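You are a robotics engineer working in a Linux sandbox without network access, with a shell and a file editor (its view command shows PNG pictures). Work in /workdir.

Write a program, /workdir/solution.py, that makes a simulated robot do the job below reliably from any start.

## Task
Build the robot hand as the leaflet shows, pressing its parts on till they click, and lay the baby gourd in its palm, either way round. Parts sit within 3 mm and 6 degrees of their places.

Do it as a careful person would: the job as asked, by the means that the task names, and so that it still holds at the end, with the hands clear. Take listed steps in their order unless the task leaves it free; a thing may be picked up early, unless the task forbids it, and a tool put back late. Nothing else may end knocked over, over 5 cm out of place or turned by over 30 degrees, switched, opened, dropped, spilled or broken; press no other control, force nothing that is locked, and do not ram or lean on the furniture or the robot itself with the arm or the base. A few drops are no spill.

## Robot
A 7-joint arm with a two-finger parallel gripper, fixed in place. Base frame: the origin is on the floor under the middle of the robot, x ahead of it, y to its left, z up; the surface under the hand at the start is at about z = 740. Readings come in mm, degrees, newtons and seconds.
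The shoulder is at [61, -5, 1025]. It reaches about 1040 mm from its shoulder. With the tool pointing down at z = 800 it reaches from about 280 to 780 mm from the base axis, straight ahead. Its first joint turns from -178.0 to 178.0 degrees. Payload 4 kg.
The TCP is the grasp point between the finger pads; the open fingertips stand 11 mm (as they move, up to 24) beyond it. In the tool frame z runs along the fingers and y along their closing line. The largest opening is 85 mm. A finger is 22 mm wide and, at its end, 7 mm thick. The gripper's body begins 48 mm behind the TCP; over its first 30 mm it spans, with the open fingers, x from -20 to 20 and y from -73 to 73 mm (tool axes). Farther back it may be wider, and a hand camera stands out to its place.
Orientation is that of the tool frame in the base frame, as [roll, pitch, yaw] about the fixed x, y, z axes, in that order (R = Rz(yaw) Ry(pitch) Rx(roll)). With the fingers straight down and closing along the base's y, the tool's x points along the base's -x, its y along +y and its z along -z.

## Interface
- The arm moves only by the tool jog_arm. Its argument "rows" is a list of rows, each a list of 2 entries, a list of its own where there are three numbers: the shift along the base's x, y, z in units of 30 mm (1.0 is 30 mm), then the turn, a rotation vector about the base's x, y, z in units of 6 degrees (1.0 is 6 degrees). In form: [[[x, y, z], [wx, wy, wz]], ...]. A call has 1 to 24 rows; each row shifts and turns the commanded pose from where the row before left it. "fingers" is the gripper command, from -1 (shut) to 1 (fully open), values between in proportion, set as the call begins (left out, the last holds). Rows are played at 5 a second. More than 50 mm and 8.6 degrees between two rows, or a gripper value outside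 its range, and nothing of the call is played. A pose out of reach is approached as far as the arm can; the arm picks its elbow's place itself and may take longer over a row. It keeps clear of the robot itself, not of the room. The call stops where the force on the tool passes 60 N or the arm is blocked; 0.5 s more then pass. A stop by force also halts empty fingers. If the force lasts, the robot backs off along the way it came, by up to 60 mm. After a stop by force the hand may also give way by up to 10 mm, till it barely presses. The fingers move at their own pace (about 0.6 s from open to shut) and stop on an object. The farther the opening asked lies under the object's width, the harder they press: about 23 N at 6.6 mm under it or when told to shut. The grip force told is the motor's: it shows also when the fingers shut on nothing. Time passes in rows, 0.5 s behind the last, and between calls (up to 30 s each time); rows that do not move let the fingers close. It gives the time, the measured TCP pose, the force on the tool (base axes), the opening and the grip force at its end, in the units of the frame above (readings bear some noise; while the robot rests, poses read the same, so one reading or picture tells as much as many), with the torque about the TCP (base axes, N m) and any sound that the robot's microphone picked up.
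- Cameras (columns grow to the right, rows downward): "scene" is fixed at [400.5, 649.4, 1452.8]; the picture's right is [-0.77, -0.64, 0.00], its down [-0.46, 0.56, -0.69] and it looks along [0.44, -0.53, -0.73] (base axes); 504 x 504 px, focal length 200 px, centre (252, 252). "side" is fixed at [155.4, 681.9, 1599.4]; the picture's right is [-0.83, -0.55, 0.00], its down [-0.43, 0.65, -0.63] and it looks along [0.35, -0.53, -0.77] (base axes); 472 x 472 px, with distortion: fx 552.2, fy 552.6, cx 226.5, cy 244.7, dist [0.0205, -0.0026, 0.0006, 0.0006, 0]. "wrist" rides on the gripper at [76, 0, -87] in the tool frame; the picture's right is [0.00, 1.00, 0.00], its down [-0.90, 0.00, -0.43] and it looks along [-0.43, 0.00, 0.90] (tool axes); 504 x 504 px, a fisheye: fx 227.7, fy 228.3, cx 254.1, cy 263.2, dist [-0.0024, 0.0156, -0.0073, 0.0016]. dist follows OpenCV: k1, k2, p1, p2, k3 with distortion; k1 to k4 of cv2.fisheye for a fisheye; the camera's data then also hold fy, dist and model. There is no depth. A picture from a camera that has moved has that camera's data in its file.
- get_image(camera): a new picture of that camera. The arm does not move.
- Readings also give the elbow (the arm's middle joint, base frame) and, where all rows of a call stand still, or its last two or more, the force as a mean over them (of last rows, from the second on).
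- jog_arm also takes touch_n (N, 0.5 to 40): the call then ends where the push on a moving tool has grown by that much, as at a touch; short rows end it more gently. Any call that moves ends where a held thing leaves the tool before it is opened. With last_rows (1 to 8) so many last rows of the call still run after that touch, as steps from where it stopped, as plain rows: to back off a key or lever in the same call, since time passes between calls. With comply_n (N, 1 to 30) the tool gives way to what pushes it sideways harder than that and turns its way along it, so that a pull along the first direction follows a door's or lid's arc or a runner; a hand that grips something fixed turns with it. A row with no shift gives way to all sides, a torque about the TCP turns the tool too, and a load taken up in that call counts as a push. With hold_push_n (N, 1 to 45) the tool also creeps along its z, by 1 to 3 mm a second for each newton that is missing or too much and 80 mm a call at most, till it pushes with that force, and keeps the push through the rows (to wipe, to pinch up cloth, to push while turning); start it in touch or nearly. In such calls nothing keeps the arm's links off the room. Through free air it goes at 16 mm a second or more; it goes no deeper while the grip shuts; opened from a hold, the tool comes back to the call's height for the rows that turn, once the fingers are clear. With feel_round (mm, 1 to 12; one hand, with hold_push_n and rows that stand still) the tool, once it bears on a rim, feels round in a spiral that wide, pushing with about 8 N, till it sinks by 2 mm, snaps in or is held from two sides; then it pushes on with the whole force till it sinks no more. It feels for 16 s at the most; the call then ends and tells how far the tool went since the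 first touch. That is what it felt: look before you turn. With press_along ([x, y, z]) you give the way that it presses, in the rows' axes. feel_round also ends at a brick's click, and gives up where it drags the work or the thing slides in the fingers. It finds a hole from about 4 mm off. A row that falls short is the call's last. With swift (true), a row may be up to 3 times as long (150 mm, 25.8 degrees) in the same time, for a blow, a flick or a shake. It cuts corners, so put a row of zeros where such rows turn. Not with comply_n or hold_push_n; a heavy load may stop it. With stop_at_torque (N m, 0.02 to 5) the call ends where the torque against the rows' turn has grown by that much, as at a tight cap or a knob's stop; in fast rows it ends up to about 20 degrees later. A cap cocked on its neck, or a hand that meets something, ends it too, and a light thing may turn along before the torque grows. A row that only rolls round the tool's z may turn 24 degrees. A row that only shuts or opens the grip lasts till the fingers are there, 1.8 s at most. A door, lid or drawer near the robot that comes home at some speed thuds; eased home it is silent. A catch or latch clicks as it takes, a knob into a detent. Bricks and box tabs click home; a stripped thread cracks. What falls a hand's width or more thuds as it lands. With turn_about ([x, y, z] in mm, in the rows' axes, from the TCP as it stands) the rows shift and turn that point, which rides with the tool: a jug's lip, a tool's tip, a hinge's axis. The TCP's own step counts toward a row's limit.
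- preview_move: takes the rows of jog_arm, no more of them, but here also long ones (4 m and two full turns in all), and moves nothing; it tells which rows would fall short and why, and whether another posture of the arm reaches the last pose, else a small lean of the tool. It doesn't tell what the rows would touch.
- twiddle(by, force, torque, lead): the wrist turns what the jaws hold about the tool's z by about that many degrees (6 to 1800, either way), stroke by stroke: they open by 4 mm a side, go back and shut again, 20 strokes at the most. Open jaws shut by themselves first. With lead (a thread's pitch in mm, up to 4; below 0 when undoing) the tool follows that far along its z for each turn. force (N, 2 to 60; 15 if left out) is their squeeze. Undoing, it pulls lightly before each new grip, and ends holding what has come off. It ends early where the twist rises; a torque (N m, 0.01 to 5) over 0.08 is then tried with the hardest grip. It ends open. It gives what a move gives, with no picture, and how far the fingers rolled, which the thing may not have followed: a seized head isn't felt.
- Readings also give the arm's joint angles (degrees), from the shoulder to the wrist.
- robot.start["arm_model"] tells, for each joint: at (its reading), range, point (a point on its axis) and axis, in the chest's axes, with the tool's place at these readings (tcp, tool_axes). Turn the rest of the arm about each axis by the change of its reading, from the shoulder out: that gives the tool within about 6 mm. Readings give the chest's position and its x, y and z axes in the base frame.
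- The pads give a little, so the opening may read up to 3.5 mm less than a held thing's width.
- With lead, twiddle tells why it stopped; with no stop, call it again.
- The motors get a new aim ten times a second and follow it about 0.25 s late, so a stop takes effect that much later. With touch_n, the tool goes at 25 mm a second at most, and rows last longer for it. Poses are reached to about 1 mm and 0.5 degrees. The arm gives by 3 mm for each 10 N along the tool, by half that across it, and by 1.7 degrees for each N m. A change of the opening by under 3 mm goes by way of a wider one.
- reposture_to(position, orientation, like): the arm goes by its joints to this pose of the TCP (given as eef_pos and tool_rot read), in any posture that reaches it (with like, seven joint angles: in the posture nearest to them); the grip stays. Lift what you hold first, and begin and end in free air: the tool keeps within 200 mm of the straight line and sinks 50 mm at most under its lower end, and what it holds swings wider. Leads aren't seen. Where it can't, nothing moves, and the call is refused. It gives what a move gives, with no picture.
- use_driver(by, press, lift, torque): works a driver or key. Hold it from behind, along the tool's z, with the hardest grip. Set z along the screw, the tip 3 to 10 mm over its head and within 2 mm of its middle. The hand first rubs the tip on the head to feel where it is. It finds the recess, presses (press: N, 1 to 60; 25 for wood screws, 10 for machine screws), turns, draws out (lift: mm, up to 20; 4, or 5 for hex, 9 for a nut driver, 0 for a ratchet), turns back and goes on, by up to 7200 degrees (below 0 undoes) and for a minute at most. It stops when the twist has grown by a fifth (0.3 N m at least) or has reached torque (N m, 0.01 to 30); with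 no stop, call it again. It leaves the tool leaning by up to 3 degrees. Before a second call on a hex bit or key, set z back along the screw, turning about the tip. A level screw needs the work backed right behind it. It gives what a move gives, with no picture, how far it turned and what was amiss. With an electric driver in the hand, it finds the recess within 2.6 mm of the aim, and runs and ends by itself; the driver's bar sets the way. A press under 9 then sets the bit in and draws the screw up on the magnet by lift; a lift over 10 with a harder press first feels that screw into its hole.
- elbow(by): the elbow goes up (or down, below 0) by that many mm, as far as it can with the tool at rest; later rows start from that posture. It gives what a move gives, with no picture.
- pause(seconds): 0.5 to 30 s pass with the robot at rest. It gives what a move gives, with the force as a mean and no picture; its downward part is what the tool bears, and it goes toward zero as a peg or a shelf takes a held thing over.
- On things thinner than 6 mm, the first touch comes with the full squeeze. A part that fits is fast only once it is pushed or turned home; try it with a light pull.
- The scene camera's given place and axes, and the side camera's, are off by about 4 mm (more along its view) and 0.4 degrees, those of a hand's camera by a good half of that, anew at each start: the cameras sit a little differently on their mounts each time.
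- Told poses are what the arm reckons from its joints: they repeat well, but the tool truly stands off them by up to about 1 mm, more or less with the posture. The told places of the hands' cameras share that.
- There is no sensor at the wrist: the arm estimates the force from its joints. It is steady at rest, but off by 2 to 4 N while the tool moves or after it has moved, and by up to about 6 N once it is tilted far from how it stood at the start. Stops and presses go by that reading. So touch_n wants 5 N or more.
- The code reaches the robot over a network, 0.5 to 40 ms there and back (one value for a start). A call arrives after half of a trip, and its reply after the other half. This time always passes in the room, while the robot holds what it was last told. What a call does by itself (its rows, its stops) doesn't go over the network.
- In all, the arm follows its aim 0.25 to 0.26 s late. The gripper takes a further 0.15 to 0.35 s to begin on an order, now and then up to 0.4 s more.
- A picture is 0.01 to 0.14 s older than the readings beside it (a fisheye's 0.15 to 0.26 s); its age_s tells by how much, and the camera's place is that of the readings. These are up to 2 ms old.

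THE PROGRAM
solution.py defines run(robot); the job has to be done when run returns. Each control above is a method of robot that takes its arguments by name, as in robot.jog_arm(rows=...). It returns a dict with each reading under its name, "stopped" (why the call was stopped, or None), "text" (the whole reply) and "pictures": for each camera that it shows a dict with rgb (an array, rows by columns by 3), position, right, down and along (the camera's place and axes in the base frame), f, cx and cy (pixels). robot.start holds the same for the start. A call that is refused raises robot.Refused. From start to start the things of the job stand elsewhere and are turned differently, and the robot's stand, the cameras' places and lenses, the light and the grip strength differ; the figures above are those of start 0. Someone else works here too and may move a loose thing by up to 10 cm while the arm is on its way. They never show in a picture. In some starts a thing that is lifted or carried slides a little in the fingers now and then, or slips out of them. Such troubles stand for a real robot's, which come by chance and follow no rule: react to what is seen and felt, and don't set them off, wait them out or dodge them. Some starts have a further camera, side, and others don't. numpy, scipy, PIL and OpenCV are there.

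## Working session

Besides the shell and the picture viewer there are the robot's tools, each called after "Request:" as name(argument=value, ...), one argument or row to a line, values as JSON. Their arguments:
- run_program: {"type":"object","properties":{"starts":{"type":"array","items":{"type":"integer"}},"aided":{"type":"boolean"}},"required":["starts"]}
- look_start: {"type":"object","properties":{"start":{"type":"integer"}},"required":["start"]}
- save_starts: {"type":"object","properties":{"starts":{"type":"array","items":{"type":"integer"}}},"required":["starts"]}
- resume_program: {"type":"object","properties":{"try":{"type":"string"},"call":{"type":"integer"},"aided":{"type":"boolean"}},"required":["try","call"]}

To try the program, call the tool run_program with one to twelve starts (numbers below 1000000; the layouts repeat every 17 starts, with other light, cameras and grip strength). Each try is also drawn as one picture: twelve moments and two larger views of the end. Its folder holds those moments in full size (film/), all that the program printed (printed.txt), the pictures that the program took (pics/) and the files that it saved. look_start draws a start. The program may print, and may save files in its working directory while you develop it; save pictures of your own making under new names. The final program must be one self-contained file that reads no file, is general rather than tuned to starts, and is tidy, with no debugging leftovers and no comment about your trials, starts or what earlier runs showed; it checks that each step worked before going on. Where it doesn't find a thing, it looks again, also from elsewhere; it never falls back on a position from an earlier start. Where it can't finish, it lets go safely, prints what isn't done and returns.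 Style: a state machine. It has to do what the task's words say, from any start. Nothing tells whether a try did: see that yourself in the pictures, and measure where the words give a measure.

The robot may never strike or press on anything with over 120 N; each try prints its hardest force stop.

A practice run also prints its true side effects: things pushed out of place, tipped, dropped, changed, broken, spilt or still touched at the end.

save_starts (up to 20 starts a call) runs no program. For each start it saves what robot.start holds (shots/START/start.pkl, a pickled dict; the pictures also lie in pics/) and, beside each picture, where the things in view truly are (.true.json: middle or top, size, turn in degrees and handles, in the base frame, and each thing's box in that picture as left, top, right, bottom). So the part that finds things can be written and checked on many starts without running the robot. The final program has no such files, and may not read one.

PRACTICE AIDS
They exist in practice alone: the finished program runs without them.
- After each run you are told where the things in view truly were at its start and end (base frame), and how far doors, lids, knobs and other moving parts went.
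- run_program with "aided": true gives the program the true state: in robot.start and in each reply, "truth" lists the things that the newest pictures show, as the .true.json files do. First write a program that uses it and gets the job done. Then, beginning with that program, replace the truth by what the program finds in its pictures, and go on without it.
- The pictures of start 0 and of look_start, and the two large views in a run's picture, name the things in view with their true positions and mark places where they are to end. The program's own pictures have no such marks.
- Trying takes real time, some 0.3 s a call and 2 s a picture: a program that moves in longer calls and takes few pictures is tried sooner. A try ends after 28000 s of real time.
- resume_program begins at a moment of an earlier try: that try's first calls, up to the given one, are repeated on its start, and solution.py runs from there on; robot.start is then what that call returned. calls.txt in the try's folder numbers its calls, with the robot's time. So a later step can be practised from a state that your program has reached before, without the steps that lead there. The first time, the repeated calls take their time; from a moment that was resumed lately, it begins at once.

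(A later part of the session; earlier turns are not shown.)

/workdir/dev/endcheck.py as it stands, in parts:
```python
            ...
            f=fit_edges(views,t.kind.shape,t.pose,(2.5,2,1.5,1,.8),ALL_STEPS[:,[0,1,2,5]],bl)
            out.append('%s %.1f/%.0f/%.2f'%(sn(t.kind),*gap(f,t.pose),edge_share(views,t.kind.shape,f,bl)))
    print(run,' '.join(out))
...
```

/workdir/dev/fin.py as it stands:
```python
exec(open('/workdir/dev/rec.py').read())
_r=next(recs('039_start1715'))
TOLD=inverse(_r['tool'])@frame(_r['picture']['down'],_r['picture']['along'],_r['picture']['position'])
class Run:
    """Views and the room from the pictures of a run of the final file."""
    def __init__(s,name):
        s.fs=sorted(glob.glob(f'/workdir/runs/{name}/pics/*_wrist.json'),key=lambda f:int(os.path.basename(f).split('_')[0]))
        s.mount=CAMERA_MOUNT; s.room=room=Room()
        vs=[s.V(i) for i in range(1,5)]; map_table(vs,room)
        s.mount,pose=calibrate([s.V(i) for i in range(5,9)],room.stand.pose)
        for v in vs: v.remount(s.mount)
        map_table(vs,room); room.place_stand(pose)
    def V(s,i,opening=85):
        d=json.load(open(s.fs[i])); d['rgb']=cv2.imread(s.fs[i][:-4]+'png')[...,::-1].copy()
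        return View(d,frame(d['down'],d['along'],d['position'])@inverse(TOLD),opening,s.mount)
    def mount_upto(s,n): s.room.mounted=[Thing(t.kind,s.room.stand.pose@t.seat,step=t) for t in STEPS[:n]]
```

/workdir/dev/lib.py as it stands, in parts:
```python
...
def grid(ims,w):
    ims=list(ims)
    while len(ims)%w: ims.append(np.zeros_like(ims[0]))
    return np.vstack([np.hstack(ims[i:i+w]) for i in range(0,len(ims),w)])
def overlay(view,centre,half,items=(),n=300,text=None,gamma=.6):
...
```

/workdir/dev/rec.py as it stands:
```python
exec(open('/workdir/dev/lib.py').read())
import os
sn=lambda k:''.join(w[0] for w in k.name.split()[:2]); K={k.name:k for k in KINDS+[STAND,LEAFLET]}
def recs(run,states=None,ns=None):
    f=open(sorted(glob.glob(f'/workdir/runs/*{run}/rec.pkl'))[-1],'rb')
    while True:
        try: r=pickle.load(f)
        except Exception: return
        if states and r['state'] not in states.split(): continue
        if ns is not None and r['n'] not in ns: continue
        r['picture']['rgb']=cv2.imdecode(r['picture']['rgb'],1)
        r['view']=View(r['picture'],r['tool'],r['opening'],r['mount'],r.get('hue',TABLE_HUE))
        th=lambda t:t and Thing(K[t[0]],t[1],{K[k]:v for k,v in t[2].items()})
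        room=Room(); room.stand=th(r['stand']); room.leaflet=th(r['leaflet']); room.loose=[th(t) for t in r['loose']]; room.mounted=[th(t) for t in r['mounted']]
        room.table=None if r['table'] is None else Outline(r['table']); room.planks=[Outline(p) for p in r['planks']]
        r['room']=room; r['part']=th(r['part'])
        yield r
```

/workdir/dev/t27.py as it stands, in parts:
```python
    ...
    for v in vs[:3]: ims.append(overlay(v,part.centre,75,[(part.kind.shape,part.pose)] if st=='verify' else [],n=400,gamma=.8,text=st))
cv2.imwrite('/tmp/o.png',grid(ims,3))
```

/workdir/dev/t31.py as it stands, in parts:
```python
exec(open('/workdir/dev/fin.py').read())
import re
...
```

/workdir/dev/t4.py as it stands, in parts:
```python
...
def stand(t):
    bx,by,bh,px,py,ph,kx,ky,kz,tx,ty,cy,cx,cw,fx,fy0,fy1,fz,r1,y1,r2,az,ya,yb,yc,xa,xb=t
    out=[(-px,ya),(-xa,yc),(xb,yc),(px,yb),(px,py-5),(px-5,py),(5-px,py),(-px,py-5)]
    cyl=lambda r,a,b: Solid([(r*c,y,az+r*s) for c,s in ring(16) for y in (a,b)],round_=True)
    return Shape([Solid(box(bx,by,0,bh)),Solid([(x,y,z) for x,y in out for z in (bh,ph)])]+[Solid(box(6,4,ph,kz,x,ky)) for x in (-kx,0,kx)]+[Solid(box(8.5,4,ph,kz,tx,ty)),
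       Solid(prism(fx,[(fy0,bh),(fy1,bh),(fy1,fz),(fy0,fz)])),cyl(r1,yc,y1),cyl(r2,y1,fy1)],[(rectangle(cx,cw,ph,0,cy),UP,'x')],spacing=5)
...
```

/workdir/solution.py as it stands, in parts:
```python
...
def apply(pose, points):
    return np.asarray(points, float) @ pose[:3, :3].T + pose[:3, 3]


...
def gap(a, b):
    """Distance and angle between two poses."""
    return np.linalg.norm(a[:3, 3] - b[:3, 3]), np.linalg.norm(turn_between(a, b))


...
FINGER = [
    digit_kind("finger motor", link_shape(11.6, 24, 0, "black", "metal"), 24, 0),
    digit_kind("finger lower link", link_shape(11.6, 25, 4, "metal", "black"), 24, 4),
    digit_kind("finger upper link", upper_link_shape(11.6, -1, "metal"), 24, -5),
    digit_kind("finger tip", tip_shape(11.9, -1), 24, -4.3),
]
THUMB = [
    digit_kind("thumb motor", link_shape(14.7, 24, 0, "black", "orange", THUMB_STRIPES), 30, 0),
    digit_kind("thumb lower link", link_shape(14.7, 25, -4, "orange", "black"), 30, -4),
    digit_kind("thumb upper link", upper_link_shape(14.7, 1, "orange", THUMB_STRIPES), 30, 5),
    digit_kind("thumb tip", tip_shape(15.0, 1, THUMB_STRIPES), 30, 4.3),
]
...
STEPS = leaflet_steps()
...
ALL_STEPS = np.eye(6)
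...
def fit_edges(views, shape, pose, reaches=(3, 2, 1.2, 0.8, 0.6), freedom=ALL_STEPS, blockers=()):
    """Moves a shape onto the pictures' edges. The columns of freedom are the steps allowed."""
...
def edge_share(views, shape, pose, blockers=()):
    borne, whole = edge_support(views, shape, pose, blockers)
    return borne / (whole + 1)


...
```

```bash
cd /workdir && export OMP_NUM_THREADS=1 OPENBLAS_NUM_THREADS=1 && cat > dev/endcheck2.py <<'E'
exec(open('/workdir/dev/fin.py').read())
ims=[]
for d in sys.argv[1:]:
    run=os.path.basename(d); R=Run(run); room=R.room; R.mount_upto(len(STEPS)); n=len(R.fs)
    views=[R.V(i) for i in range(n-3,n)]; out=[]
    for t in room.mounted:
        bl=[o for o in room.mounted if o is not t]+[room.stand]
        if t.kind in THUMB or t.kind is FINGER[3]:
            f=fit_edges(views,t.kind.shape,t.pose,(2.5,2,1.5,1,.8),ALL_STEPS[:,[0,1,2,5]],bl)
            out.append('%s %.1f/%.0f/%.2f'%(sn(t.kind),*gap(f,t.pose),edge_share(views,t.kind.shape,f,bl)))
    print(run[-5:],' '.join(out))
    if run.startswith('052'): ims+=[overlay(v,apply(room.stand.pose,(0,20,95)),100,[],n=250,text=run,gamma=.55) for v in views]
cv2.imwrite('/tmp/o.png',grid(ims,6))
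E
python3 dev/endcheck2.py runs/051_start* runs/052_start*; cmp solution.py runs/052_start68028/solution.py && echo same
```

```text
68012 tm 1.5/2/0.50 tl 0.4/1/0.52 tu 1.6/0/0.48 tt 0.8/1/0.69 ft 0.8/1/0.65 ft 1.3/1/0.65 ft 1.1/1/0.70
68013 tm 2.0/1/0.61 tl 1.3/0/0.55 tu 0.7/0/0.51 tt 0.5/2/0.69 ft 0.7/0/0.66 ft 1.1/0/0.64 ft 0.8/0/0.68
68014 tm 1.0/1/0.50 tl 1.3/0/0.56 tu 1.4/2/0.53 tt 1.9/1/0.67 ft 1.5/0/0.65 ft 1.6/1/0.61 ft 1.6/3/0.62
68015 tm 0.5/0/0.50 tl 1.2/1/0.55 tu 2.2/0/0.49 tt 0.6/1/0.69 ft 1.1/2/0.66 ft 0.9/0/0.62 ft 0.8/0/0.60
68016 tm 1.5/1/0.52 tl 0.4/0/0.57 tu 1.2/1/0.55 tt 0.6/0/0.68 ft 1.0/2/0.68 ft 1.5/1/0.67 ft 1.3/2/0.74
68017 tm 0.5/0/0.53 tl 1.2/0/0.58 tu 1.3/2/0.57 tt 1.1/0/0.71 ft 1.0/1/0.66 ft 1.4/0/0.70 ft 1.4/1/0.66
68018 tm 0.9/0/0.50 tl 1.9/1/0.59 tu 1.2/2/0.49 tt 0.7/1/0.62 ft 1.2/4/0.59 ft 1.1/2/0.59 ft 1.2/3/0.57
68019 tm 1.1/3/0.43 tl 1.1/1/0.55 tu 0.8/2/0.40 tt 0.7/1/0.50 ft 0.8/5/0.51 ft 1.5/6/0.52 ft 2.0/3/0.51
68020 tm 0.6/1/0.47 tl 0.8/1/0.53 tu 1.9/0/0.53 tt 1.4/1/0.64 ft 0.8/2/0.67 ft 0.8/1/0.63 ft 0.8/0/0.66
68021 tm 1.1/1/0.49 tl 1.7/1/0.55 tu 1.6/1/0.57 tt 1.3/1/0.71 ft 1.3/2/0.71 ft 1.4/2/0.66 ft 1.4/0/0.69
68022 tm 2.2/0/0.61 tl 1.0/1/0.54 tu 1.3/0/0.49 tt 0.7/1/0.73 ft 1.4/0/0.70 ft 1.6/0/0.69 ft 1.4/0/0.68
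68023 tm 1.0/1/0.50 tl 1.3/0/0.55 tu 2.2/0/0.54 tt 1.3/1/0.73 ft 1.5/1/0.67 ft 1.7/0/0.71 ft 1.6/1/0.71
68024 tm 1.4/0/0.53 tl 1.1/1/0.53 tu 1.4/2/0.48 tt 1.0/0/0.73 ft 0.9/1/0.70 ft 1.2/1/0.68 ft 1.5/0/0.66
68025 tm 1.4/1/0.60 tl 1.0/2/0.43 tu 0.9/3/0.45 tt 1.3/1/0.67 ft 1.7/3/0.62 ft 1.5/2/0.61 ft 1.3/0/0.57
68026 tm 0.4/0/0.45 tl 0.4/1/0.57 tu 0.5/1/0.49 tt 1.4/1/0.74 ft 1.1/1/0.69 ft 1.4/1/0.71 ft 1.3/1/0.76
68027 tm 1.0/2/0.40 tl 1.9/0/0.56 tu 1.1/1/0.53 tt 1.5/1/0.72 ft 1.5/0/0.69 ft 1.5/1/0.65 ft 1.2/0/0.65
68028 tm 0.4/0/0.50 tl 1.0/0/0.61 tu 0.7/1/0.59 tt 1.3/2/0.64 ft 0.9/1/0.68 ft 1.0/1/0.64 ft 1.0/3/0.66
same
```

View /tmp/o.png

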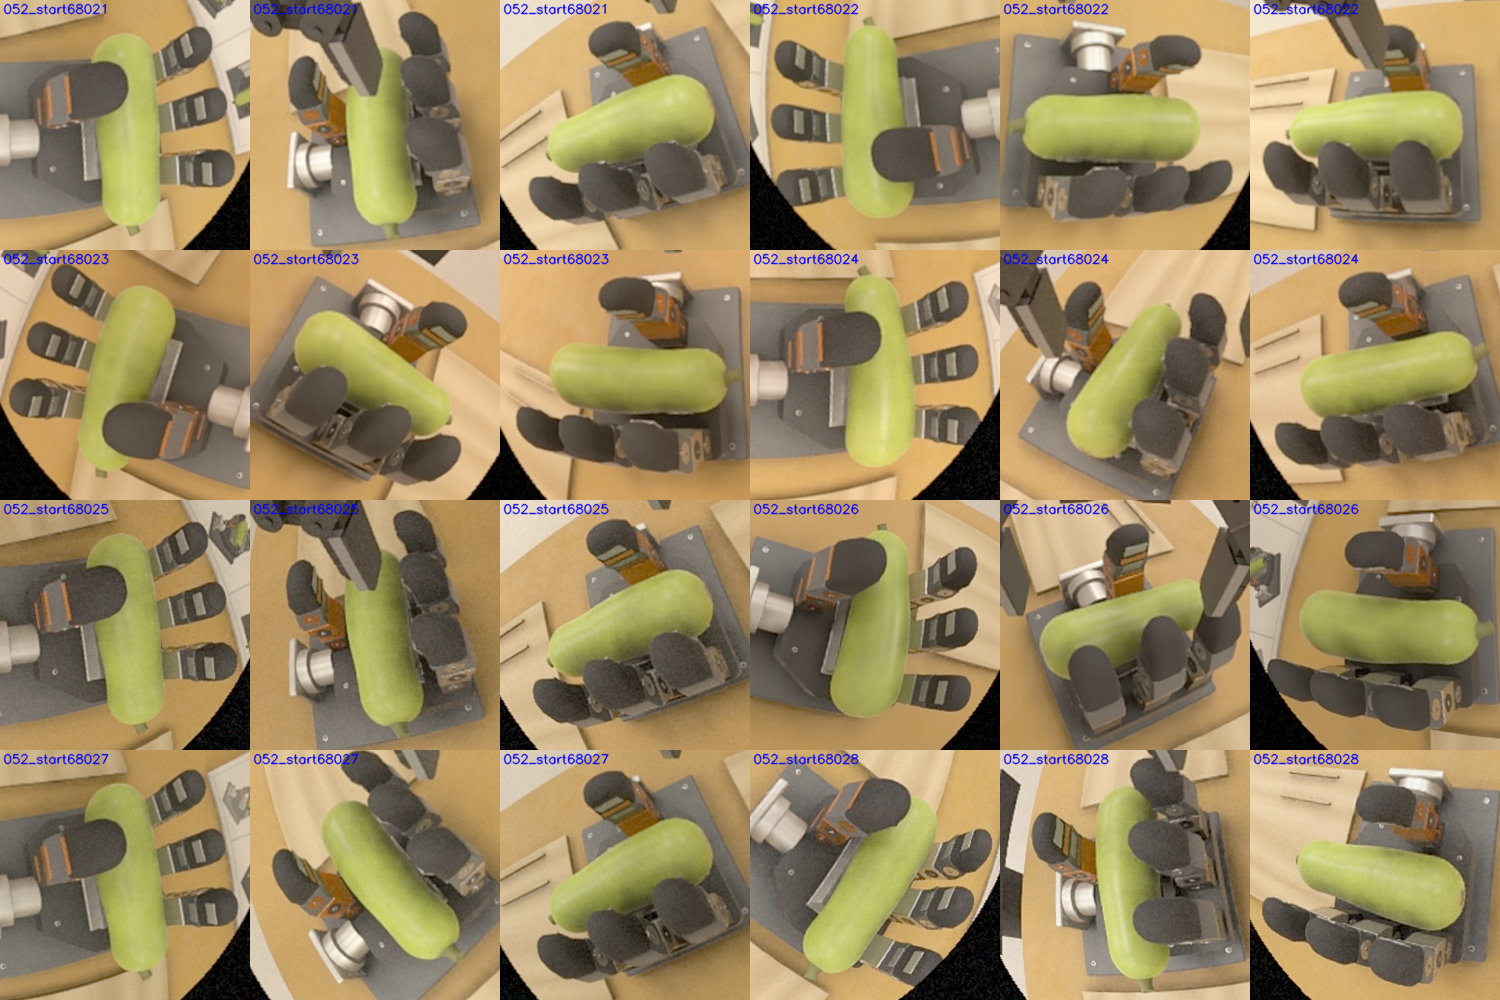

